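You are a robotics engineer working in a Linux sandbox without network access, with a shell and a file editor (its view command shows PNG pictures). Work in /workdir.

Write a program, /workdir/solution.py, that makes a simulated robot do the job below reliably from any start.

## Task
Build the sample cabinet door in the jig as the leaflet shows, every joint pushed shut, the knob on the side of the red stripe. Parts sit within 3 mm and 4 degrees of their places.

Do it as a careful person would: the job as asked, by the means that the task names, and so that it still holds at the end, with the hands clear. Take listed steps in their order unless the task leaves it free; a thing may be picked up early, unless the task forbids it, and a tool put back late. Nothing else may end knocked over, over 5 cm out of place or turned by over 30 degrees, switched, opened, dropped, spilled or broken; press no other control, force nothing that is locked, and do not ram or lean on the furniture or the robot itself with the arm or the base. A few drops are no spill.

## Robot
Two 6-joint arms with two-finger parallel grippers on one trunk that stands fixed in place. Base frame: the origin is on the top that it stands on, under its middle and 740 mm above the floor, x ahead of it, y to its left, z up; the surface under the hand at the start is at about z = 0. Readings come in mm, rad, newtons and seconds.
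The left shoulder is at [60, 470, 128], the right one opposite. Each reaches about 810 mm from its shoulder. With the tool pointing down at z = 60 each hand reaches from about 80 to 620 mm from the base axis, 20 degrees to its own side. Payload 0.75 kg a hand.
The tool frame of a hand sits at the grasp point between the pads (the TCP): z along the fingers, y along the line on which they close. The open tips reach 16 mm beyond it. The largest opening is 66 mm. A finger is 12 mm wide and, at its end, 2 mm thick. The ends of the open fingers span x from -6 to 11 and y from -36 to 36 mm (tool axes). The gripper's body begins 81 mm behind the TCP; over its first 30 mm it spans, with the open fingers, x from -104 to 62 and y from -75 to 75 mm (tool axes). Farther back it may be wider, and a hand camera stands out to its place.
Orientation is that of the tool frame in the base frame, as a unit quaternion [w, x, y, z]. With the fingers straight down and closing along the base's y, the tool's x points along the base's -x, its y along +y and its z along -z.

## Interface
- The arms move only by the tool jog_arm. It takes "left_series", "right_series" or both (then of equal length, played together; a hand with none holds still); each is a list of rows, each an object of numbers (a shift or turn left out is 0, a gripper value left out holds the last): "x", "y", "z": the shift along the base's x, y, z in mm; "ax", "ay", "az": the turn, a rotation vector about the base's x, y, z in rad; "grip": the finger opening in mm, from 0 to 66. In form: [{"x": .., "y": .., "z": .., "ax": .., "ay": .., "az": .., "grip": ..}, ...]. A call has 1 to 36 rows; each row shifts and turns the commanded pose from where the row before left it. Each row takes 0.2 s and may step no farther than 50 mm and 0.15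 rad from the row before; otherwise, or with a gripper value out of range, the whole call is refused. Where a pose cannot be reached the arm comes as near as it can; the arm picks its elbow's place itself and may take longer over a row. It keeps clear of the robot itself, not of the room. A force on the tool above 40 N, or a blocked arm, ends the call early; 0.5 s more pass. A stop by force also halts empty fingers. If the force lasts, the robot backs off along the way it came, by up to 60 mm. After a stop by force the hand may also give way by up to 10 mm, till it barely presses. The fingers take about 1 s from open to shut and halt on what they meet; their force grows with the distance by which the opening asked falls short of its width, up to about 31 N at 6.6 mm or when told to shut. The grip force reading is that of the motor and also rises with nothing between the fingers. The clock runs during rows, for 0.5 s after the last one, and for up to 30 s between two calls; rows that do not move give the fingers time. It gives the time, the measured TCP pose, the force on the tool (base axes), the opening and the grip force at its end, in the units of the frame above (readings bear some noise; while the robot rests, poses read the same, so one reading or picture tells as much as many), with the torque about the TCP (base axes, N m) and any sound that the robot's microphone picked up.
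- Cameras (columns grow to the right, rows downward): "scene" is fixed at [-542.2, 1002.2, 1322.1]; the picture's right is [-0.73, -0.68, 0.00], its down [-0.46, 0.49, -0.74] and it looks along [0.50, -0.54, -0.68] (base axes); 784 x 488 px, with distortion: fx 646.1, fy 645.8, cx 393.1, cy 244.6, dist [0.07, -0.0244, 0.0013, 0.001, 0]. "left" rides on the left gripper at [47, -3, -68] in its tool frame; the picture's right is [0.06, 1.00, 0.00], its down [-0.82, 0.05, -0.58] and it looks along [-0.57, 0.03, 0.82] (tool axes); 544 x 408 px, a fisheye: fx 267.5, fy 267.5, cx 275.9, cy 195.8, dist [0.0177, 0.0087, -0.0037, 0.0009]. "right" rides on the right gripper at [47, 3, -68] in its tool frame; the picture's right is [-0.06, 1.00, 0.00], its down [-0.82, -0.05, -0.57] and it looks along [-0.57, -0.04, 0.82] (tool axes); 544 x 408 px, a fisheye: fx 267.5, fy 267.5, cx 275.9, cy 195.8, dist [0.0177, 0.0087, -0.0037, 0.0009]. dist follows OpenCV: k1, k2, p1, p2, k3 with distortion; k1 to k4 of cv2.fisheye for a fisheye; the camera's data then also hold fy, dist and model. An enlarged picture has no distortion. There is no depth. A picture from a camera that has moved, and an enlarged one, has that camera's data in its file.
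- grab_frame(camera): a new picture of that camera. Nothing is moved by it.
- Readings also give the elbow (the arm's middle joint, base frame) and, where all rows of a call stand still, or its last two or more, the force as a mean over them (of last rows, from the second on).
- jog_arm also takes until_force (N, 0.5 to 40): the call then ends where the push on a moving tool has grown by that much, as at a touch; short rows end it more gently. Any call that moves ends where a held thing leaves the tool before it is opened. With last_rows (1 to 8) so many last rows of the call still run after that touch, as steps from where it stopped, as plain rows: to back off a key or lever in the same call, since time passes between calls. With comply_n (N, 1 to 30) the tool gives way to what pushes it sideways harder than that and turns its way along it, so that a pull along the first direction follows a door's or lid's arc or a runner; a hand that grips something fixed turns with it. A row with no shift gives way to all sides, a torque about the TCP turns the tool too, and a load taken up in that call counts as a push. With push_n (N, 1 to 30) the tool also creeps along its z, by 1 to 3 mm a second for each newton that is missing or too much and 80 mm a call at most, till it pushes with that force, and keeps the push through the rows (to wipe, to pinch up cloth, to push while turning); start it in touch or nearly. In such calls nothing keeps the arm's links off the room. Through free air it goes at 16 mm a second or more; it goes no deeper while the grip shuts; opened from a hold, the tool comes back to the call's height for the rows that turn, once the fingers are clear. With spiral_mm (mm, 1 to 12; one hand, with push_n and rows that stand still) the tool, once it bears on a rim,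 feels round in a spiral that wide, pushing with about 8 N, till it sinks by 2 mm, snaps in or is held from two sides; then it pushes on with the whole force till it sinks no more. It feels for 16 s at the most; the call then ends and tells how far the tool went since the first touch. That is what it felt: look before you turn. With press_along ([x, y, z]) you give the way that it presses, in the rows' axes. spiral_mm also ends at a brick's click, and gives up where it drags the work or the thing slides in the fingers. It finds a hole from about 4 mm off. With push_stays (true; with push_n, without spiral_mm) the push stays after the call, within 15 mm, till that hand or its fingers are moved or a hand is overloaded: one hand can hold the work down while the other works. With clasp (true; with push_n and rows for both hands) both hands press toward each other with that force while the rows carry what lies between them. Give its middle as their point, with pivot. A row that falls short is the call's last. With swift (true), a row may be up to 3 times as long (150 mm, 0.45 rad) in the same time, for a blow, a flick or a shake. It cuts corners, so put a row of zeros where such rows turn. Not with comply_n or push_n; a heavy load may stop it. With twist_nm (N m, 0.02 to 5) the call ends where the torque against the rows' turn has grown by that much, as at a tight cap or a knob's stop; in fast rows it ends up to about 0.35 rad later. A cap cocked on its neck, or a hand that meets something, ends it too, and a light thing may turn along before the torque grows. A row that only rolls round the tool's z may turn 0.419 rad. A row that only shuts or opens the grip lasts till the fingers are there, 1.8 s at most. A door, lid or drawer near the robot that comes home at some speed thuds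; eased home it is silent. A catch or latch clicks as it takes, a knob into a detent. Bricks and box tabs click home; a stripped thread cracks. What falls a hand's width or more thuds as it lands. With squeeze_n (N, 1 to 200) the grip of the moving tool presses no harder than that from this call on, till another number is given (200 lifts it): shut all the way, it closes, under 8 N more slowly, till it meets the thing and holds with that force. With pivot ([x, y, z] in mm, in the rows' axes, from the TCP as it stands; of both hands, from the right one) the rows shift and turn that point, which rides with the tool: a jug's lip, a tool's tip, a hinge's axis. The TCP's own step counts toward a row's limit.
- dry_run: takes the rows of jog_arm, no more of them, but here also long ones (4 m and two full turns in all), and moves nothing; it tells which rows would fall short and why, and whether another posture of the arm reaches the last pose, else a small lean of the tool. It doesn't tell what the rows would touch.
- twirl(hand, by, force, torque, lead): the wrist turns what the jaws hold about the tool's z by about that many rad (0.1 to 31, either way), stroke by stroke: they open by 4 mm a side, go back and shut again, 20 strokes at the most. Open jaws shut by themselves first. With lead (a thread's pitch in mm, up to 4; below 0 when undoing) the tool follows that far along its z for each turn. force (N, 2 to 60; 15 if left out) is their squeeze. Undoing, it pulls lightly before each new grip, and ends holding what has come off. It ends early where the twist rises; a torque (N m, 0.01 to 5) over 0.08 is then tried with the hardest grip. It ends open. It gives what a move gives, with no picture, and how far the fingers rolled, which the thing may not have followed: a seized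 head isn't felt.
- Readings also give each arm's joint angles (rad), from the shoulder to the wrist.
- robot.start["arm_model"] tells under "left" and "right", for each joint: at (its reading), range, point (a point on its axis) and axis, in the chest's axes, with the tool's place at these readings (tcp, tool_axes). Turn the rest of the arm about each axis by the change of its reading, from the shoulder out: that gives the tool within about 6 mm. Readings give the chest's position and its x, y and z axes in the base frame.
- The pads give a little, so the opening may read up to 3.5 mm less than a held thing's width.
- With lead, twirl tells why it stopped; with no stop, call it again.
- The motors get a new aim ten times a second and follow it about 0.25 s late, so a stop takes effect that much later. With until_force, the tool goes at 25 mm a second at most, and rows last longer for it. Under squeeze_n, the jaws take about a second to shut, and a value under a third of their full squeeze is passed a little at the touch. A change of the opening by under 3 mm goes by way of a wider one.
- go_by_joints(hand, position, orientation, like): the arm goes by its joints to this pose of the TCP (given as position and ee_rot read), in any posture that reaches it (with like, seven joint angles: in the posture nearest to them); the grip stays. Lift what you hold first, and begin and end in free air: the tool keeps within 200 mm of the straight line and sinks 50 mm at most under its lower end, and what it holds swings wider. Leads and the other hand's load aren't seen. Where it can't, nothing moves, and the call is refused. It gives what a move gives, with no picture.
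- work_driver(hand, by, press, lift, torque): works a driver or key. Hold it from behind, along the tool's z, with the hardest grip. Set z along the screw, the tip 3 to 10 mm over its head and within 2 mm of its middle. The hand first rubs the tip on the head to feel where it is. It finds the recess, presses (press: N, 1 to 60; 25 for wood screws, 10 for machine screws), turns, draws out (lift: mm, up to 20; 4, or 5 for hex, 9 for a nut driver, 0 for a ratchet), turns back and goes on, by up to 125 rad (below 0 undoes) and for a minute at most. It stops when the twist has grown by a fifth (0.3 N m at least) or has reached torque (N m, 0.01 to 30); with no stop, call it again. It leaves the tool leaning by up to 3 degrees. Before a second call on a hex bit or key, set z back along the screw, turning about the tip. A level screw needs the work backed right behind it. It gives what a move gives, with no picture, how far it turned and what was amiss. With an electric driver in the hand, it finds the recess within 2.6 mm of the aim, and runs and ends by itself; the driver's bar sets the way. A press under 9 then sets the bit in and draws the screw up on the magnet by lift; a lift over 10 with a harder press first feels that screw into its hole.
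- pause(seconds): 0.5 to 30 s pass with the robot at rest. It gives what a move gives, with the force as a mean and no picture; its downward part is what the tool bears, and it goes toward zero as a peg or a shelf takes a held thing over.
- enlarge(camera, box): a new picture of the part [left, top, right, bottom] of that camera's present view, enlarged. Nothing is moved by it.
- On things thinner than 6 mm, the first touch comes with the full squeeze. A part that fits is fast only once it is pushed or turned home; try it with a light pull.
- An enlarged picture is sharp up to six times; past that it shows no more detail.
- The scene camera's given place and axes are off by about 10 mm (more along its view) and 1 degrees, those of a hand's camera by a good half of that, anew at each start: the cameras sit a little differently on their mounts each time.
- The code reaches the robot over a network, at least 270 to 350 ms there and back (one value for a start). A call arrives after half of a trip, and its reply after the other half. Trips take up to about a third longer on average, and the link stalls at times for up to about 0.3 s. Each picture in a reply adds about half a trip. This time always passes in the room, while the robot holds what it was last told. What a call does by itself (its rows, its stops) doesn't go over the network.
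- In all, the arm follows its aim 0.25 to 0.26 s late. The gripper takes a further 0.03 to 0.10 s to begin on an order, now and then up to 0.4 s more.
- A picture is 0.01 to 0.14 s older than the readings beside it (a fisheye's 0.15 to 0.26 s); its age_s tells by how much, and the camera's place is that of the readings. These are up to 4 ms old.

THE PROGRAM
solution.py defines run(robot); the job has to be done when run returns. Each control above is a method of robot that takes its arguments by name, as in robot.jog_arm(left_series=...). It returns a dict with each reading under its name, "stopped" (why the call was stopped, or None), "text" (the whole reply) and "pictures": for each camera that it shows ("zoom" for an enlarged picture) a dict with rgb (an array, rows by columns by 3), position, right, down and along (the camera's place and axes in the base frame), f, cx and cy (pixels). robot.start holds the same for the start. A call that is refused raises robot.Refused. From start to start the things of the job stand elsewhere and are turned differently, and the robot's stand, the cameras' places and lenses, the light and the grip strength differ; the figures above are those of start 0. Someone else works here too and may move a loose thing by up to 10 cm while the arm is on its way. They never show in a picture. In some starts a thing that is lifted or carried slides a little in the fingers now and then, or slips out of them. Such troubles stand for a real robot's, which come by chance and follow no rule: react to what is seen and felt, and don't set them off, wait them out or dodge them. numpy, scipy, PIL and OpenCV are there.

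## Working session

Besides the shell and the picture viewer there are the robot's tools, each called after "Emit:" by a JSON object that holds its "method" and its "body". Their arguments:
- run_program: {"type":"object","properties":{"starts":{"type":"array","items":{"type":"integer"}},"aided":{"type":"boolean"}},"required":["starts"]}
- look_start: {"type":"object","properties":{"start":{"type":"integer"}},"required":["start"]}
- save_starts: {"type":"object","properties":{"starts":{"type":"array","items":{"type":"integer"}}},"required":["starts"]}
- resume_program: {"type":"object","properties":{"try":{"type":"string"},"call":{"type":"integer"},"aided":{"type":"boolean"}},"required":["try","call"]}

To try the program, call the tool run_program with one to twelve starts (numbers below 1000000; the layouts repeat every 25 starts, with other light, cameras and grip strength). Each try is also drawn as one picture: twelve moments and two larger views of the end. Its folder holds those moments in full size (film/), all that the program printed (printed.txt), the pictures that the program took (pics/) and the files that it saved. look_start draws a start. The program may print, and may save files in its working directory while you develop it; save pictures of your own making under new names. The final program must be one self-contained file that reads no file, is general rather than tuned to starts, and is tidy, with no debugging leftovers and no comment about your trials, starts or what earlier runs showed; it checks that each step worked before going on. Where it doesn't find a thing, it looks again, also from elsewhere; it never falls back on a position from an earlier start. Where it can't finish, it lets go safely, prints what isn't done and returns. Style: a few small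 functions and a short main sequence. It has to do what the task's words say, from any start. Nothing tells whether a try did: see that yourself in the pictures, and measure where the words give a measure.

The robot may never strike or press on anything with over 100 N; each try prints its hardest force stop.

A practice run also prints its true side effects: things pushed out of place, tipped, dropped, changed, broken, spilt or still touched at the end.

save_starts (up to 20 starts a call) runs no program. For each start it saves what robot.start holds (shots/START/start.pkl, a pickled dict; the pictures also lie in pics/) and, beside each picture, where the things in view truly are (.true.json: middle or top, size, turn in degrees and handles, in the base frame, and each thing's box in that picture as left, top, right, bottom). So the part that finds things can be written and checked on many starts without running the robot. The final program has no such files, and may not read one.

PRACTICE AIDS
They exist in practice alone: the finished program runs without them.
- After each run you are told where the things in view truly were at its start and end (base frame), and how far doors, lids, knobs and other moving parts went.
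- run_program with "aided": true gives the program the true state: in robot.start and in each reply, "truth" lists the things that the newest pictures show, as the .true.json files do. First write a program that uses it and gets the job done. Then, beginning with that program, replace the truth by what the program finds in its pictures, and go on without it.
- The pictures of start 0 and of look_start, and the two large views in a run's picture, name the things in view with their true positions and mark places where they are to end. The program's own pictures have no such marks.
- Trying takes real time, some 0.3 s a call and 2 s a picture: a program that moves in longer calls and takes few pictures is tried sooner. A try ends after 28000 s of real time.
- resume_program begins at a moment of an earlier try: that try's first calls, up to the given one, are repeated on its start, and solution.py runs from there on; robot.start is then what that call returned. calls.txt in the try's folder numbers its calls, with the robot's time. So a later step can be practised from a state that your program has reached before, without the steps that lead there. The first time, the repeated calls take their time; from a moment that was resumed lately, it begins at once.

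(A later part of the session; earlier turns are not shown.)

```bash
cd /workdir && cat src/h_cell.py src/i_survey.py src/j_plan.py
```

```text
# ---------------------------------------------------------------- moving and looking

HOME = {"left": np.array([-0.3, -0.6, 1.7, 0, 1.5, 0]), "right": np.array([0.3, -0.6, 1.7, 0, 1.5, 0])}
ABOVE_FINGERS = turn(X, -0.36)


def bearing(azimuth, elevation):
    return (turn(Z, azimuth) @ turn(Y, -elevation))[..., :3, X]


def lens_pixels(lens, local):
    """Where points in a hand camera's axes lie in its whole picture."""
    aside = norm(local[..., :2], axis=-1, keepdims=True) + 1e-9
    return [lens["cx"], lens["cy"]] + lens["f"] * np.arctan2(aside, local[..., 2:]) * local[..., :2] / aside


def blocked(balls, eye, points):
    """Whether a ball lies between the eye and each point."""
    ways, middles = points - eye, balls[:, :3] - eye
    shares = np.clip(ways @ middles.T / (ways * ways).sum(1, keepdims=True), 0, 1)
    return (norm(shares[..., None] * ways[:, None] - middles, axis=2) < balls[:, 3]).any(1)


class Cell:
    """The two arms, and what is known to stand on the table."""

    def __init__(self, robot):
        self.robot = robot
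        self.arms = left, right = [Arm(robot, side) for side in SIDES]
        left.other, right.other = right, left
        self.unseen = Body("unseen", UNSEEN, shift(y=800))
        self.bodies = []                # all things known
        self.door, self.loose = [], []  # the jig and the parts in it, and the other parts

    def supposing(self, bodies):
        """The same cell with these things on the table instead."""
        cell = copy.copy(self)
        cell.bodies = bodies
        return cell

    def free(self):
        return [arm for arm in self.arms if not arm.load]

    def gaps(self, arm, q, opening=None, ignored=(), alone=False):
        """Least gap between an arm, with its load, and all else, for each row of joint angles."""
        planes = np.vstack([b.planes for b in [ROOM, self.unseen] + self.bodies
                            if b is not arm.load and b not in ignored])
        other, gaps = STAND_BALLS[:1] if alone else arm.other.balls(), []
        for some in np.array_split(q, 1 + len(q) // 60):
            balls, own = arm.balls(some, opening), np.inf
            if arm.load and arm.load not in ignored:
                load = arm.load_balls(some)
                balls, own = np.concatenate([balls, load], 1), gap_to_balls(load, arm.links(some))
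            gaps.append(np.minimum.reduce(np.broadcast_arrays(
                own, gap_to_solids(balls, planes), gap_to_balls(balls, other),
                gap_to_balls(balls[:, len(UPPER_ARM_BALLS):], STAND_BALLS))))
        return np.concatenate(gaps)

    def exits(self, arm, q):
        """Joint angles from which q is reached from above or along the fingers."""
        T = arm.tool(q)
        exits = arm.solve(np.array([shift(z=up) @ T @ shift(z=-back) for up in (0, 50, 110) for back in (0, 50)]))
        return exits[(joint_margin(exits) > -0.05) | (np.arange(len(exits)) == 0)]

    def route(self, arm, goal):
        """Waypoints of a free way to joint angles `goal`, or None."""
        ends = np.array([arm.q, goal])
        (at_start, at_goal), exits = self.gaps(arm, ends), [self.exits(arm, q) for q in ends]
        for stray in np.linspace(0, 1, 400):
            out, back = (options[RANDOM.integers(len(options)) * (stray > 0)] for options in exits)
            vias = [out, back] + stray * RANDOM.normal([0, -0.6, 0, 0, 0, 0], 0.8, (2, 6))
            way = [arm.q, out, *np.clip(vias, JOINT_LOW, JOINT_HIGH)[:2 * (stray > 0.06)], back, goal]
            path = np.vstack([np.linspace(a, b, 2 + int(abs(b - a).max() / 0.04)) for a, b in zip(way, way[1:])])
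            need = np.minimum(32 - 12 * stray, np.minimum(at_start - 2 + 40 * abs(path - arm.q).max(1),
                                                          at_goal - 2 + 40 * abs(path - goal).max(1)))
            if all((self.gaps(arm, path[k::4]) > need[k::4]).all() for k in (1, 3, 0, 2)):
                return [b for a, b in zip(way, way[1:]) if abs(b - a).max() > 1e-3]
        return None

    def go(self, arm, goal, way=None):
        """Take an arm to joint angles, round whatever is in the way."""
        way = way or self.route(arm, goal)
        if way is None:
            raise Failed("no free way for the %s arm" % arm.side)
        if way:
            arm.sweep(way)

    def home(self, arm):
        if abs(arm.q - HOME[arm.side]).max() > 0.1:
            self.go(arm, HOME[arm.side])

    def picture(self, arm, box):
        return View(arm, self.robot.enlarge(camera=arm.side, box=[int(b) for b in box])["pictures"]["zoom"])

    def snap(self, arm, points, rim=14):
        """A picture, from where the arm stands, enlarged to these points."""
        size = np.array(arm.lens["rgb"].shape[1::-1])
        pixels = np.clip(lens_pixels(arm.lens, carry(inv(arm.tool() @ arm.eye), points)), 0, size)
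        side = np.clip(np.ptp(pixels, axis=0).max() + 2 * rim, 96, size.min()) // 1
        corner = np.clip((pixels.min(0) + pixels.max(0) - side) / 2, 0, size - side) // 1
        return self.picture(arm, np.r_[corner, corner + side])

    def viewpoints(self, arm, points, way, distance, roll=None):
        """Joint angles from which the arm's camera sees the points, best first, and their costs.

        `way` is the direction, from the points, in which the camera had best stand.
        """
        azimuth, elevation, reach = grid(np.arange(0, 2 * PI, PI / 12), np.radians([12, 24, 36, 48, 60, 72, 84]),
                                         distance * np.array([0.8, 1, 1.3]))
        places = shift(*points.mean(0)) @ turn(Z, azimuth) @ turn(Y, PI / 2 - elevation) @ shift(z=reach)
        solids = np.vstack([b.planes for b in [ROOM] + self.bodies])
        others = np.vstack([arm.other.balls(), STAND_BALLS])
        covered = np.array([hidden(solids, eye, points) | blocked(others, eye, points) for eye in places[:, :3, 3]])
        cameras = places[:, None] @ turn(X, PI) @ turn(Z, np.arange(0, 2 * PI, PI / 8)) @ ABOVE_FINGERS
        q = arm.solve(cameras @ inv(arm.eye))
        place, spin = np.nonzero(joint_margin(q) > 0.05)
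        q, local = q[place, spin], carry(inv(cameras[place, spin]), points)
        column, row = np.moveaxis(lens_pixels(arm.lens, local), -1, 0)
        missed = covered[place] | (row < 8) | (row > 400) | (abs(column - 272) > np.where(row < 150, 200, row / 3))
        cost = (np.arccos(np.clip(bearing(azimuth, elevation) @ unit(way), -1, 1)) + abs(reach / distance - 1))[place]
        cost += 3 * missed.mean(1) + (0.04 * abs(q - arm.q).sum(1) if roll is None else 0.2 * abs(q[:, 5] - roll))
        for some in np.array_split(np.argsort(cost), 1 + len(cost) // 100):
            for k in some[self.gaps(arm, q[some]) > 28]:
                yield q[k], cost[k]

    def face(self, arms, points, way, distance, roll=None):
        """Bring the camera of the best suited of these arms to see the points. Returns that arm."""
        offers = [(cost, q, arm) for arm in arms
                  for q, cost in itertools.islice(self.viewpoints(arm, points, way, distance, roll), 4)]
        for _, q, arm in sorted(offers, key=lambda offer: offer[0]):
            way = self.route(arm, q)
            if way is not None:
                self.go(arm, q, way)
                return arm
        raise Failed("no place to look from")

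    def look(self, points, way, distance):
        """A picture of the points, by a free hand."""
        return self.snap(self.face(self.free(), points, way, distance), points)


# ---------------------------------------------------------------- getting to know the table

# Where each camera looks first: x, y, azimuth and elevation in degrees, distance, roll of the wrist.
SURVEY = {
    "left": [(310, 40, 100, 60, 420, 1.5), (310, 60, 160, 60, 380, -1.3), (310, 60, 50, 60, 380, 0),
             (450, 200, 150, 70, 400, 2.5), (450, 480, 170, 70, 400, 0), (220, 560, 0, 80, 380, -2.5),
             (100, 230, 30, 75, 380, -1), (130, 50, 60, 70, 400, 0.5)],
    "right": [(310, 20, -100, 60, 420, -1.5), (310, 0, -150, 60, 380, 1.3), (310, 0, -60, 60, 380, 0),
              (430, -150, -150, 70, 400, -2.5), (330, -330, 180, 70, 400, 0), (330, -300, 90, 72, 420, -1),
              (280, -370, -60, 72, 400, 1), (150, -150, -45, 70, 400, 2.5)]}
WIDE, FINGER_BOX = (95, 0, 455, 360), (130, 40, 420, 330)
FLIPS = [np.eye(4), turn(Z, PI), turn(X, PI), turn(Y, PI)]
REAL = 0.47     # least agreement of a body that is really there


def find_eye(cell, arm):
    """Measure how the camera sits behind the fingers."""
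    views, pairs = [], []
    for opening in (20, OPEN):
        arm.grip(opening)
        views.append(cell.picture(arm, FINGER_BOX))
        views[-1].pose, views[-1].free = arm.eye, views[-1].bare
        pairs += [(views[-1], Body("finger", f.shape, inv(arm.tool()) @ f.pose)) for f in arm.fingers()]
    if agreement(fit(pairs, [loose(views, arm.eye, [7, 7, 15], 0.008)], attempts=24)[0]) > REAL:
        arm.eye = views[0].pose


def survey(cell):
    """Wide pictures of the whole table from both hands."""
    views = []
    for arm in cell.arms:
        cell.home(arm)
    for arm in cell.arms:
        for x, y, azimuth, elevation, distance, roll in SURVEY[arm.side]:
            cell.face([arm], np.array([[x, y, 20.0]]), bearing(*np.radians([azimuth, elevation])), distance, roll)
            if arm.eye is arm.mount:
                find_eye(cell, arm)
            views.append(cell.picture(arm, WIDE))
        cell.home(arm)
    return views


def search(cell, name, shape, views, near=(310, 100), radius=800, guesses=()):
    """Find one more body in the views, adding looks from elsewhere till it shows clearly."""
    for attempt in range(6):
        body, share = find(shape, views, cell.bodies, near, radius * (1 + attempt))
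        for pose in guesses:
            if all(norm((pose - known.pose)[:3, 3]) > 15 for known in cell.bodies):
                again = Body(name, shape, pose)
                again_share = agreement(refit(again, views, cell.bodies, 3, 0.03)[0])
                if again_share > share:
                    body, share = again, again_share
        note("   search", name, round(share, 2), body.pose[:3, 3].round())
        if share > REAL:
            body.name = name
            cell.bodies.append(body)
            return body
        spot = body.pose[:3, 3] if attempt % 2 == 0 else [*near + RANDOM.normal(0, radius / 4, 2), 20]
        for azimuth in RANDOM.uniform(0, PI) + np.array([0, 2.2]):
            views.append(cell.picture(cell.face(cell.free(), np.array([spot]), bearing(azimuth, 1.2), 340), WIDE))
    raise Failed("a %s is not to be seen" % name)


def find_parts(cell, views):
    """Find the parts that are not in the door."""
    old, found = cell.loose, []
    cell.bodies = [body for body in cell.bodies if body.shape not in KINDS] + cell.door[1:]
    x, y = cell.door[0].pose[:2, 3]
    for name, kind, count, *where in (("stile", STILE, 2), ("rail", RAIL, 3), ("panel", PANEL, 2, (x, y - 290), 220)):
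        guesses = [part.pose for part in old if KINDS[part.shape] is kind]
        for _ in range(count - sum(KINDS[part.shape] is kind for part in cell.door[1:])):
            found.append(search(cell, name, kind, views, *where, guesses=guesses))
    cell.loose = found


def level(cell, views):
    """Set the height of the arms so that the things found stand on z = 0."""
    things = cell.door + cell.loose
    sunk = np.median([body.corners[:, Z].min() for body in things if body.shape is not PANEL])
    for arm in cell.arms:
        arm.error[8] -= sunk
    for thing in views + things:
        thing.pose = shift(z=-sunk) @ thing.pose


def side_look(cell, body, points, side, rise):
    """A close picture of some points of a body, from a side given in its axes."""
    way = body.pose[:3, :3] @ side
    view = cell.look(carry(body.pose, points), unit(way + rise * UP), 220)
    share = agreement(fit([(view, body)], [loose([view], body.pose, 2, 0.008)], cell.bodies)[0])
    if share < 0.35:
        raise Failed("the %s is not where it was" % body.name)
    return view


def face_stripe(cell, jig, views):
    """Turn the jig's frame so that the red stripe is on its -y side."""
    for side in (1, -1, 1, -1):
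        if abs(redness(jig, 1, views, cell.bodies) - redness(jig, -1, views, cell.bodies)) > 0.25:
            break
        views = views + [side_look(cell, jig, box(90, [26.3 * side], [26]), [0, side, 0], RANDOM.uniform(0.8, 1.6))]
    jig.pose = jig.pose @ FLIPS[int(redness(jig, 1, views, cell.bodies) > redness(jig, -1, views, cell.bodies))]


def groove_signs(cell, part, axis, views=()):
    """How clearly a part's two narrow faces, on the + and the - side of an axis, show a groove."""
    sides, signs = np.eye(3)[axis] * [[1], [-1]], []
    for side in sides:
        if part.pose[Z, :3] @ side > -0.7 and (not views or part.pose[Z, :3] @ side < 0.7):
            views = [*views, side_look(cell, part, 20 * side + box(60, 9.5, 60) * (1 - abs(side)), side, 0.8)]
        signs.append(grooved(part, side, 50, views, cell.bodies))
    return np.array(signs)


def stile_signs(cell, stile):
    """For each way in which a stile's frame may be flipped: the signs of a knob, and of a groove on top."""
    views = [side_look(cell, stile, box((105 * end, 150 * end), 30, 20), [end, 0, 0], 6) for end in (1, -1)]
    flipped = [Body("stile", STILE, stile.pose @ flip) for flip in FLIPS]
    others = [body for body in cell.bodies if body is not stile]
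    knobs = [0.4 if body.pose[Z, Y] > 0.7 else knobbed(body, views, others) for body in flipped]
    return knobs, np.repeat(np.minimum(groove_signs(cell, stile, Z, views), 2 * GROOVE_STEP), 2)


def name_parts(cell):
    """Tell which stile and which rail is which, and turn their frames as their grooves and the knob lie."""
    seated = [part.shape for part in cell.door]
    stiles, rails = ([part for part in cell.loose if part.shape is kind] for kind in (STILE, RAIL))
    signs = [stile_signs(cell, stile) for stile in stiles]
    note("stiles", np.round(signs, 2).tolist())
    for k, (stile, (knobs, grooves)) in enumerate(zip(stiles, signs)):
        if KNOB_STILE not in seated and k == np.argmax([max(knobs) for knobs, _ in signs]):
            stile.name, stile.shape, flip = "knob stile", KNOB_STILE, np.argmax(knobs - grooves)
        else:
            stile.name, stile.shape, flip = "plain stile", PLAIN_STILE, np.argmax(grooves)
        stile.pose = stile.pose @ FLIPS[flip]
    signs = [groove_signs(cell, rail, X) for rail in rails]
    note("rails", np.round(signs, 2).tolist())
    for k, (rail, grooves) in enumerate(zip(rails, signs)):
        middle = MIDDLE_RAIL not in seated and k == np.argmax(np.min(signs, 1))
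        rail.name, rail.shape = ("middle rail", MIDDLE_RAIL) if middle else ("end rail", END_RAIL)
        rail.pose = rail.pose @ FLIPS[np.argmax(grooves)]


def explore(cell):
    """Calibrate the arms and find everything on the table."""
    cell.bodies, cell.loose = [], []
    views = survey(cell)
    cell.bodies.append(find_leaflet(calibrate(cell.arms, views), views))
    jig = search(cell, "jig", JIG, views)
    cell.door = [jig]
    find_parts(cell, views)
    level(cell, views)
    x, y = jig.pose[:2, 3]
    search(cell, "rail holder", RAIL_HOLDER, views, (x, y + 290), 160)
    panels = [part.pose for part in cell.loose if part.shape is PANEL]
    feet, yaw = carry(np.array(panels), [[0, 0, -66.5]]).mean((0, 1)), np.arctan2(panels[0][Y, X], panels[0][X, X])
    cell.bodies.append(Body("panel holder", PANEL_HOLDER, shift(*feet[:2]) @ turn(Z, yaw)))
    cell.unseen.pose = shift(y=y - 470)
    face_stripe(cell, jig, views)
    name_parts(cell)


def take_stock(cell):
    """See which parts still stand in the door, and find the others anew."""
    views = survey(cell)
    for part in cell.door[1:]:
        seen = Body(part.name, part.shape, part.pose)
        others = [body for body in cell.bodies if body is not part]
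        share = agreement(refit(seen, views, others, 1.5, 0.01)[0])
        note("   stands", part.name, round(share, 2), norm(seen.corners - part.corners, axis=1).max().round(1))
        if share < 0.35:
            cell.door.remove(part)
    find_parts(cell, views)
    name_parts(cell)


# ---------------------------------------------------------------- choosing grips

# A place for a part: its pose there, and the height above that at which it first meets the others.
Joint = namedtuple("Joint", "pose entry")
SPARE = 10                  # how much wider than a part the fingers open round it
NEAR, FAR = 10, 55          # distances of the fingertips from a part at which the hand looks at it
LIFT, HOVER = 70, 20
NEVER = 1000.0
ACROSS = {X: turn(Z, PI / 2), Y: np.eye(4), Z: turn(X, PI / 2)}
# For each kind of part: its axis along which the fingers close, the width, and the spots to grip.
GRIPS = {
    STILE: [(Y, 19, box([-50, -25, 0, 25, 50], [0], [-9, 9])), (Z, 40, box([-40, 0, 40], [0], [0]))],
    RAIL: [(Y, 19, box([0], [0], [-46, -15, 15, 46])), (X, 40, box([0], [0], [-50, -25, 0, 25, 50])),
           (X, 24, box([0], [0], 70))],
    PANEL: [(Y, 6, box([-30, 0, 30], [0], [-48, 0, 48]))]}


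@functools.cache
def catalogue(shape):
    """The tool's poses in a part, and the widths, of all grips that leave the part room in the hand."""
    poses, widths = [], []
    for axis, width, spots in GRIPS[KINDS[shape]]:
        spot, angle, roll = grid(range(len(spots)), np.arange(0, 2 * PI, PI / 12), (0, PI))
        G = shift(*spots[spot].T) @ ACROSS[axis] @ turn(Y, angle) @ turn(Z, roll) @ shift(*-CONTACT)
        G = G[gap_to_solids(carry_balls(G, hand_balls(width + SPARE)), shape.planes) > 3.5]
        poses, widths = poses + list(G), widths + [width] * len(G)
    return np.array(poses), np.array(widths)


def backed(shape, grasps, gap):
    """Grips drawn back along the fingers till their tips are this far from the part."""
    depths = np.arange(0, 120, 2.0)
    inside = distance(shape.planes, carry(grasps, [4.6, 0, 16] - depths[:, None] * UP)) < 3.5
    return grasps @ shift(z=-gap - (inside * depths).max(-1))


def lever(grasps):
    """Where grips touch a part, seen from its middle."""
    return carry(grasps, CONTACT[None])[..., 0, :]


@functools.cache
def meeting_poses(count):
    """Poses in the air between the arms in which a part might change hands."""
    poses = shift(*RANDOM.uniform([200, -110, 280], [400, 110, 430], (count, 3)).T)
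    poses[:, :3, :3] = Rotation.from_quat(RANDOM.normal(size=(count, 4))).as_matrix()
    return poses


def exchange_costs(side, held, offered):
    """Cost of passing a part from each grip `held` on this side to each grip `offered` to the other hand."""
    reach, hands = [], []
    for hand, (grasps, widths) in zip(sorted(SIDES, key=lambda s: s != side), (held, offered)):
        reach.append(np.float32([joint_margin(inverse(hand, meeting_poses(700) @ G)) > 0.25 for G in grasps]))
        hands.append(np.float32([carry_balls(G, hand_balls(w + SPARE)) for G, w in zip(grasps, widths)]))
    gaps = np.array([gap_to_balls(hands[1], balls) for balls in hands[0]])
    chances = reach[0] @ reach[1].T
    costs = 2 + np.maximum(0, 20 - gaps) / 8 + 3 / (chances + 1) + norm(lever(offered[0]), axis=1) / 100
    return np.where((gaps > 7) & (chances > 1), costs, NEVER)


@functools.cache
def exchange_table(shape):
    return exchange_costs("left", catalogue(shape), catalogue(shape))


def visit_costs(cell, arm, part, pose, lift, grasps, widths):
    """Cost of having the hand at each grip of a part at this pose, coming or going with or without it."""
    T = pose @ grasps
    q = arm.solve(np.array([T, T @ shift(z=-25), pose @ backed(part.shape, grasps, FAR), shift(z=lift) @ T]))
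    margin, costs = joint_margin(q).min(0), np.full(len(T), NEVER)
    for width in set(widths):
        k = np.flatnonzero((margin > 0.04) & (widths == width) & (T[:, Z, Z] < -0.45))
        if len(k):
            openings = (width + SPARE, width + SPARE, OPEN, width)
            gap = np.min([cell.gaps(arm, a[k], opening, [part], True) + slack
                          for a, opening, slack in zip(q, openings, (0, -2, -12, -12))], 0)
            costs[k] = np.where(gap > 0.5, 3 / (np.maximum(gap, 0) + 1) + 0.06 / margin[k], NEVER)
    return costs


def pick_costs(cell, arm, part, pose):
    """Cost of lifting a part from this pose with each grip."""
    grasps, widths = catalogue(part.shape)
    upright = -(pose @ grasps)[:, Z, Z]
    sideways = norm(np.cross(lever(grasps), pose[Z, :3]), axis=1)
    return visit_costs(cell, arm, part, pose, LIFT, grasps, widths) + 2 * (1 - upright) + sideways / 50


def place_costs(cell, arm, part, joint, grasps, widths):
    """Cost of putting a part into its joint with each grip."""
    upright = -(joint.pose @ grasps)[:, Z, Z]
    sideways = norm(np.cross(lever(grasps), joint.pose[Z, :3]), axis=1)
    return (visit_costs(cell, arm, part, joint.pose, joint.entry + 2 * HOVER, grasps, widths)
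            + 6 * (1 - upright) + sideways / 12)


def costs_to_go(cell, part, joints):
    """For each arm and grip, the least cost of getting the part into one of the joints from there."""
    left, right = cell.arms
    final = {arm: np.min([place_costs(cell, arm, part, joint, *catalogue(part.shape)) for joint in joints], 0)
             for arm in cell.arms}
    table, costs = {left: exchange_table(part.shape), right: exchange_table(part.shape).T}, final
    for _ in range(2):
        costs = {arm: np.minimum(final[arm], (table[arm] + costs[arm.other]).min(1)) for arm in cell.arms}
    return costs


def best_pick(cell, part, joints):
    """The cost, the arm and the grip's number of the easiest way to get a part into one of the joints."""
    togo = costs_to_go(cell, part, joints)
    costs = np.array([pick_costs(cell, arm, part, part.pose) + togo[arm] for arm in cell.arms])
    side, k = np.unravel_index(costs.argmin(), costs.shape)
    return costs.min(), cell.arms[side], k


def liftable(cell, part, pose):
    return any(pick_costs(cell, arm, part, pose).min() < NEVER for arm in cell.arms)


def meeting(cell, giver, grasp):
    """The best pose of the giver's part for the other hand to take it with this grip, or None."""
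    taker, poses = giver.other, meeting_poses(6000)
    q = np.array([arm.solve(poses @ G) for arm, grip in ((giver, giver.grasp), (taker, grasp))
                  for G in (grip, backed(giver.load.shape, grip, FAR))])
    ease = np.minimum(joint_margin(q).min(0), 0.4)
    travel = abs(q[0] - giver.q).sum(1) + abs(q[3] - taker.q).sum(1)
    for k in np.argsort(0.02 * travel - ease)[:min(60, (ease > 0.1).sum())]:
        gaps = [cell.gaps(giver, q[:2, k]).min(), cell.gaps(taker, q[2:, k], OPEN, [giver.load], True).min(),
                gap_to_balls(giver.links(q[:2, k]), taker.balls(q[2:, k])).min(),
                gap_to_balls(giver.balls(q[:2, k]), taker.links(q[2:, k])).min(),
                gap_to_balls(taker.links(q[2:, k]), giver.load_balls(q[0, k])).min()]
        if min(gaps) > 25:
            return poses[k]
    return None
```

```bash
cd /workdir && cat src/k_skills.py src/l_main.py dev/harn.py dev/p8.py
```

```text
# ---------------------------------------------------------------- gripping and carrying

def note(*words):
    print(*words)


def sight(cell, arm, part, mm, rad):
    """Measure a part with this arm's camera."""
    before, view = part.pose, cell.snap(arm, part.corners, 25)
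    for scale in (1, 3):
        part.pose = before
        share = agreement(refit(part, [view], cell.bodies, mm * scale, rad * scale, 3 * scale)[0])
        note("  sight", part.name, round(share, 2), rel(before, part))
        if share > REAL:
            if arm.other.load is part:
                arm.other.hold(part)
            return
    part.pose = before
    raise Failed("the %s is not where it was" % part.name)


def close_on(cell, arm, part, grasp, width):
    """Approach a part, steering by the hand's camera, and grip it."""
    cell.go(arm, arm.solve(part.pose @ backed(part.shape, grasp, FAR)))
    sight(cell, arm, part, 3, 0.03)
    arm.reach(part.pose @ backed(part.shape, grasp, NEAR))
    sight(cell, arm, part, 1.5, 0.015)
    arm.width = width
    arm.grip(width + SPARE)
    arm.reach(part.pose @ backed(part.shape, grasp, NEAR))
    if arm.glide(part.pose @ grasp, (part.pose @ grasp)[:3, Z]) > 4:
        raise Failed("the fingers were held back at the %s" % part.name)
    miss = step_between(np.eye(4), inv(part.pose @ grasp) @ arm.tool())
    arm.grip(0)
    note("  grip", arm.side, width, arm.opening, miss.round(2), lever(grasp).round(), grasp[:3, Z].round(2))
    if not width - 4 < arm.opening < width + 1.5:
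        raise Failed("the fingers did not meet the %s" % part.name)
    arm.load, arm.grasp = part, grasp @ to_pose(miss * [1, 0, 1, 0, 1, 0])


def let_go(arm, spare=SPARE):
    """Open the hand and draw it back."""
    part, arm.load = arm.load, None
    arm.grip(arm.width + spare)
    arm.slide(arm.tool() @ inv(arm.grasp) @ backed(part.shape, arm.grasp, FAR), 10)
    arm.grip(OPEN)


def pick(cell, part, joints):
    """Lift a part with the hand and grip that lead most easily to one of the joints."""
    cost, arm, k = best_pick(cell, part, joints)
    if cost >= NEVER:
        raise Failed("there is no room to grip the %s" % part.name)
    cell.home(arm.other)
    close_on(cell, arm, part, *[a[k] for a in catalogue(part.shape)])
    arm.slide(shift(z=LIFT) @ arm.tool(), 8)
    return arm


def hand_over(cell, giver, costs):
    """Pass the part to the other hand, with the grip that costs least."""
    part, taker = giver.load, giver.other
    grasps, widths = catalogue(part.shape)
    cell.home(taker)
    for k in np.argsort(costs)[:min(20, (costs < NEVER).sum())]:
        pose = meeting(cell, giver, grasps[k])
        if pose is not None:
            cell.go(giver, giver.solve(pose @ giver.grasp))
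            close_on(cell, taker, part, grasps[k], widths[k])
            let_go(giver)
            cell.home(giver)
            return taker
    raise Failed("the %s cannot change hands" % part.name)


def bring(cell, part, joints):
    """Bring the part over one of the joints, in a hand that can put it in. Returns that arm and joint."""
    arm = next((arm for arm in cell.arms if arm.load is part), None) or pick(cell, part, joints)
    togo = costs_to_go(cell, part, joints)
    for _ in range(4):
        held = arm.grasp[None], np.array([arm.width])
        costs = [place_costs(cell, arm, part, joint, *held)[0] for joint in joints]
        passing = exchange_costs(arm.side, held, catalogue(part.shape))[0] + togo[arm.other]
        if min(costs) < min(NEVER, passing.min() + 0.5):
            joint = joints[np.argmin(costs)]
            cell.home(arm.other)
            cell.go(arm, arm.solve(shift(z=joint.entry + 2 * HOVER) @ joint.pose @ arm.grasp))
            return arm, joint
        arm = hand_over(cell, arm, passing)
    raise Failed("no grip suits the %s" % part.name)


# ---------------------------------------------------------------- closing joints

def door_views(cell, observer, points):
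    """Pictures of these points and of the whole door from two sides, as a list for each side."""
    whole, groups = np.vstack([body.corners for body in cell.door] + [points]), []
    ways = bearing(SIDES[observer.side] * np.array([1.05, 2.6]), 0.4)
    for way in sorted(ways, key=lambda way: -way @ (observer.tool()[:3, 3] - points.mean(0))):
        cell.face([observer], points, way, 250)
        groups.append([cell.snap(observer, points), cell.snap(observer, whole)])
    return groups


def measure(cell, observer, part, joint):
    """Measure a part at its joint against the door. Returns how far it was from where it was thought to be."""
    holder, before = observer.other, Body(part.name, part.shape, part.pose)
    points = np.vstack([part.corners, part.corners - 45 * UP])
    points = points[points[:, Z] < points[:, Z].min() + 170]
    groups, pivot = door_views(cell, observer, points), shift(*points.mean(0))
    slacks, views = [loose(group, pivot, 1.5, 0.005) for group in groups], sum(groups, [])
    freedom = loose([part], part.pose, [1.5, 1, 2.5], [0.015, 0.02, 0.01])
    if holder.load is part:
        views.append(cell.snap(holder, points))
        slacks.append(loose([views[-1], part], pivot, 2, 0.008))
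        freedom = loose([part], holder.tool() @ shift(*CONTACT), [2.5, 0.7, 2.5], [0.02, 0.035, 0.01])
    for scale in (1, 3):
        part.pose = before.pose
        found, _ = fit([(view, body) for view in views for body in cell.door + [part]],
                       slacks + [freedom._replace(sigma=freedom.sigma * scale)], cell.bodies, 2 * scale)
        share = agreement([marks for marks in found if marks.body is part])
        note("  measure", round(share, 2), np.round([agreement([m for m in found if m.body is b]) for b in cell.door], 2), rel(before.pose, part), rel(joint.pose, part))
        if share > REAL:
            if holder.load is part:
                holder.hold(part)
            return norm(part.corners - before.corners, axis=1).max()
    part.pose = before.pose
    raise Failed("the %s is not where it should be" % part.name)


def line_up(cell, arm, joint):
    """Hold the part over its joint, till measuring it changes little."""
    for _ in range(4):
        arm.reach(shift(z=joint.entry + HOVER) @ joint.pose @ arm.grasp)
        if measure(cell, arm.other, arm.load, joint) < 2.5:
            break


def tip_in(arm, joint):
    """Lay a stile into the jig: one end first, along to the end block, then the other end."""
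    def tilted(x, z, tilt):
        return joint.pose @ shift(x + 150, 0, z - 20) @ turn(Y, tilt) @ shift(-150, 0, 20) @ arm.grasp

    arm.reach(tilted(-5, 28, 0.04))
    arm.glide(tilted(-5, 7, 0.04), -UP, blind=12)
    poses = [tilted(-5, 7, 0.04), tilted(4, 7, 0.04), tilted(4, 1, 0), tilted(0, -6, 0)]
    arm.follow(arm.solve(np.vstack([between(a, b, 6) for a, b in zip(poses, poses[1:])])), onward=True)


def lower(arm, joint, offset):
    """Lower the part into its joint, set off a little in the joint's axes. Returns the height left."""
    part, pose = arm.load, joint.pose @ shift(*offset)
    if part.shape is PLAIN_STILE:
        tip_in(arm, joint)
    else:
        foot = part.shape.corners[:, Z].min() * joint.pose[Z, :3]
        arm.glide(shift(z=-6) @ pose @ arm.grasp, -UP, carry(inv(arm.grasp), foot), joint.entry + 9)
    note("  lowered", rel(joint.pose, part), force(arm))
    return (part.pose - joint.pose)[Z, 3]


def insert(cell, arm, joint):
    """Put the held part into its joint and push it home."""
    for offset in ((0, 0), (0, 0), (1.5, 0), (-1.5, 0), (0, 1.2), (0, -1.2)):
        line_up(cell, arm, joint)
        if lower(arm, joint, offset) < 5:
            arm.press(15)
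            note("  pressed", rel(joint.pose, arm.load), force(arm))
            let_go(arm, 2 * SPARE)
            return
        arm.ease()
        arm.slide(shift(z=joint.entry + HOVER - (arm.load.pose - joint.pose)[Z, 3]) @ arm.tool(), 4)
    raise Failed("the %s does not go into its joint" % arm.load.name)


def fit_part(cell, part, joints):
    """Bring a part to one of the joints, close the joint and check it."""
    arm, joint = bring(cell, part, joints)
    checkpoint(part.name, cell, arm, joint)
    insert(cell, arm, joint)
    cell.home(arm)
    part.pose = joint.pose
    if measure(cell, arm.other, part, joint) > 4:
        raise Failed("the %s does not sit in its place" % part.name)
    part.pose = joint.pose
    cell.loose.remove(part)
    cell.door.append(part)


# ---------------------------------------------------------------- the leaflet's steps

# In the leaflet's order: a part, its pose in the jig, the flips that leave it the same, and its joint's entry.
Place = namedtuple("Place", "name shape pose flips entry")
PLACES = [
    Place("plain stile", PLAIN_STILE, shift(z=32), FLIPS[:2], 20),
    *[Place("end rail", END_RAIL, end @ shift(-130, 0, 112), FLIPS[::2], 16) for end in FLIPS[:2]],
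    Place("middle rail", MIDDLE_RAIL, shift(z=112), FLIPS, 16),
    *[Place("panel", PANEL, shift(x, 0, 112), FLIPS, 142.5) for x in (-65, 65)],
    Place("knob stile", KNOB_STILE, shift(z=192), FLIPS[:1], 16)]


def open_places(cell):
    jig = cell.door[0]
    return [place for place in PLACES
            if all(norm((jig.pose @ place.pose - part.pose)[:3, 3]) > 10 for part in cell.door)]


def ghosts(cell, places):
    """Stand-ins for the parts that will fill these places."""
    return [Body(place.name, place.shape, cell.door[0].pose @ place.pose) for place in places]


def when_needed(cell, part):
    """The cell as it will be when this part's turn has come at the latest, without the other loose parts."""
    places = open_places(cell)
    turn_number = max(k for k, place in enumerate(places) if place.shape is part.shape)
    return cell.supposing([b for b in cell.bodies if b not in cell.loose] + ghosts(cell, places[:turn_number]))


def in_the_way(cell, part):
    """Whether a loose part lies where the door will stand, or will be shut in by it."""
    door = np.vstack([body.planes for body in ghosts(cell, open_places(cell))])
    balls = carry_balls(part.pose, part.shape.balls)
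    return gap_to_solids(balls, door) < 5 or not liftable(when_needed(cell, part), part, part.pose)


def free_spots(cell, part):
    """The nearest places on the table where a part can lie clear of everything."""
    rests = np.array([rest.pose @ flip for rest in RESTS[KINDS[part.shape]] for flip in FLIPS])
    rests = rests[carry(rests, part.shape.corners)[..., Z].min(1) > -0.1]
    rest = rests[np.argmax(rests[:, Z, :3] @ part.pose[Z, :3] - rests[:, Z, 3] / 80)]
    x, y, yaw = grid(np.arange(100, 560, 35), np.arange(-350, 540, 35), np.arange(0, 2 * PI, PI / 4))
    poses = shift(x, y) @ turn(Z, yaw) @ rest
    others = np.vstack([b.planes for b in cell.bodies + [cell.unseen] + ghosts(cell, PLACES) if b is not part])
    later, spots = when_needed(cell, part), []
    for pose in poses[np.argsort(norm((poses - part.pose)[:, :3, 3], axis=1) + RANDOM.uniform(0, 80, len(poses)))]:
        balls = carry_balls(pose, part.shape.balls)
        if (abs(balls[:, X] - 330).max() < 280 and gap_to_balls(balls, STAND_BALLS) > 30
                and gap_to_solids(balls, others) > 35 and liftable(later, part, pose)):
            spots.append(Joint(pose, 20))
            if len(spots) == 8:
                break
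    if not spots:
        raise Failed("there is no room to put the %s down" % part.name)
    return spots


def put_aside(cell, part):
    """Lay a part down at a free spot."""
    note("put aside", part.name)
    arm, spot = bring(cell, part, free_spots(cell, part))
    arm.reach(shift(z=HOVER) @ spot.pose @ arm.grasp)
    arm.glide(shift(z=-5) @ spot.pose @ arm.grasp, -UP, blind=10)
    arm.ease()
    let_go(arm)
    part.pose = spot.pose


def blocker(cell, parts):
    """A loose part that can be lifted, and that keeps one of these parts from being lifted."""
    for other, part in itertools.product(cell.loose, parts):
        without = cell.supposing([body for body in cell.bodies if body is not other])
        if other is not part and liftable(without, part, part.pose) and liftable(cell, other, other.pose):
            return other
    raise Failed("there is no room to grip the %s" % parts[0].name)


def advance(cell):
    """Do the next thing: clear the way, or put in the leaflet's next part."""
    places = open_places(cell)
    joints = [Joint(cell.door[0].pose @ place.pose @ flip, place.entry)
              for place in places if place.shape is places[0].shape for flip in place.flips]
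    parts = [part for part in cell.loose if part.shape is places[0].shape]
    held = [arm.load for arm in cell.arms if arm.load]
    if held:
        return fit_part(cell, held[0], joints) if held[0] in parts else put_aside(cell, held[0])
    awkward = [part for part in cell.loose if in_the_way(cell, part)]
    urgent = [part for part in parts if part in awkward] if set(awkward) <= set(parts) else []
    wanted = urgent or [part for part in awkward if part not in parts] or parts
    movable = [part for part in wanted if liftable(cell, part, part.pose)]
    if not movable:
        return put_aside(cell, blocker(cell, wanted))
    if movable[0] not in parts:
        return put_aside(cell, movable[0])
    return fit_part(cell, min(movable, key=lambda part: best_pick(cell, part, joints)[0]), joints)


def withdraw(cell):
    """After a failed step, get both hands clear of things; a part that is held stays in one hand."""
    for arm in cell.arms:
        arm.ease()
        if arm.load and arm.other.load:
            let_go(arm)
        elif not arm.load and (arm.opening < OPEN - 5 or cell.gaps(arm, arm.q[None])[0] < 20):
            arm.grip(max(arm.opening, arm.width) + SPARE)
            arm.slide(arm.tool() @ shift(z=-70), 8)
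            arm.grip(OPEN)
        elif arm.load and cell.gaps(arm, arm.q[None])[0] < 10:
            arm.slide(shift(z=40) @ arm.tool(), 6)


def build(cell):
    """Work till the door is whole, looking things over again after each mishap."""
    todo, mishaps = [explore], 0
    while todo or open_places(cell):
        try:
            while todo:
                todo[0](cell)
                todo.pop(0)
            if open_places(cell):
                checkpoint("advance", cell)
                advance(cell)
        except Failed as trouble:
            mishaps += 1
            print("Trouble: %s." % trouble)
            if mishaps > 6:
                raise
            todo = [withdraw] + [step for step in todo if step is explore]
            if len(todo) == 1 and len(cell.free()) == 2:
                todo.append(take_stock)
    for arm in cell.arms:
        cell.home(arm)


import pickle, time, traceback, builtins, resource
cv2.setNumThreads(1)
np.set_printoptions(precision=2, suppress=True, linewidth=200)
LOG, FITS, VIEWS, OUT = [], [], {}, open('out.txt', 'w', buffering=1)
SHAPES = {v: k for k, v in list(globals().items()) if isinstance(v, Shape)}; SHAPES.update({f: 'FINGERS[%d]' % i for i, f in enumerate(FINGERS)})
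def print(*a, **k): builtins.print('[%d]' % (len(LOG) - 1), *a, file=OUT)
def strip(r): return dict(r, pictures={k: dict(p, rgb=None) for k, p in (r.get('pictures') or {}).items()})
class Rec:
    def __init__(s, robot): s.r = robot; s.start = robot.start; s.Refused = robot.Refused; LOG.append(('start', {}, strip(robot.start)))
    def __getattr__(s, n):
        def f(**k):
            out = getattr(s.r, n)(**k); LOG.append((n, k, strip(out)))
            if out.get('stopped'): print('STOP', out['stopped'])
            return out
        return f
_vi, _fit = View.__init__, fit
def vi(s, *a):
    _vi(s, *a); s.n = len(LOG) - 1; VIEWS[s.n] = dict(f=s.f, middle=s.middle, side=s.arm.side, free=cv2.imencode('.png', s.free)[1])
View.__init__ = vi
def fit(pairs, slacks, bodies=(), attempts=2):
    things = list(dict.fromkeys([t for p in pairs for t in p] + list(bodies))); ix = things.index; before = [t.pose for t in things]
    r = _fit(pairs, slacks, bodies, attempts)
    if len(pairs) < 14 or len(slacks) > 1: FITS.append(dict(call=len(LOG) - 1, things=[t.n if isinstance(t, View) else (t.name, SHAPES[t.shape]) for t in things], before=before, after=[t.pose for t in things],
        pairs=[(ix(v), ix(b)) for v, b in pairs], slacks=[([ix(m) for m in s.members if m in things], s.pivot, s.sigma) for s in slacks], attempts=attempts, share=agreement(r[0])))
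    return r
def guarded(job, robot):
    try: job(Rec(robot))
    except Exception as e: print(traceback.format_exc()); builtins.print(repr(e)[:100])
    finally:
        print('END sim', [r['time_s'] for n, k, r in LOG if 'time_s' in r][-1], 'cpu', round(time.process_time()), 'MB', resource.getrusage(0).ru_maxrss // 1024, 'pics', len(VIEWS))
        pickle.dump(LOG, open('log.pkl', 'wb')); pickle.dump((VIEWS, FITS), open('fits.pkl', 'wb'))
class Pk(pickle.Pickler):
    def persistent_id(s, o):
        if isinstance(o, Shape): return ('shape', SHAPES[o])
        if isinstance(o, Rec): return ('robot', 0)
        if isinstance(o, type) and o.__name__ in globals() and o is globals()[o.__name__] and o.__module__ == __name__: return ('shape', o.__name__)
def checkpoint(tag, *state):
    with open('ck_%d.pkl' % (len(LOG) - 1 + CALL0[0]), 'wb') as f: Pk(f).dump(state)
    print('CK', tag, len(LOG) - 1 + CALL0[0])
CALL0 = [0]
def restore(robot, run, call):
    CALL0[0] = call
    class Up(pickle.Unpickler):
        def persistent_load(s, p): return robot if p[0] == 'robot' else eval(p[1])
    return Up(open('/workdir/runs/%s/ck_%d.pkl' % (run, call), 'rb')).load()
def rel(joint_pose, part):
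    return (step_between(np.eye(4), inv(joint_pose) @ part.pose) * [1, 1, 1, 57.3, 57.3, 57.3]).round(1)
def force(arm):
    r = next(l[2] for l in LOG[::-1] if arm.side + '_force' in l[2]); return np.round(r[arm.side + '_force'])
def run(robot): guarded(lambda r: build(Cell(r)), robot)
```

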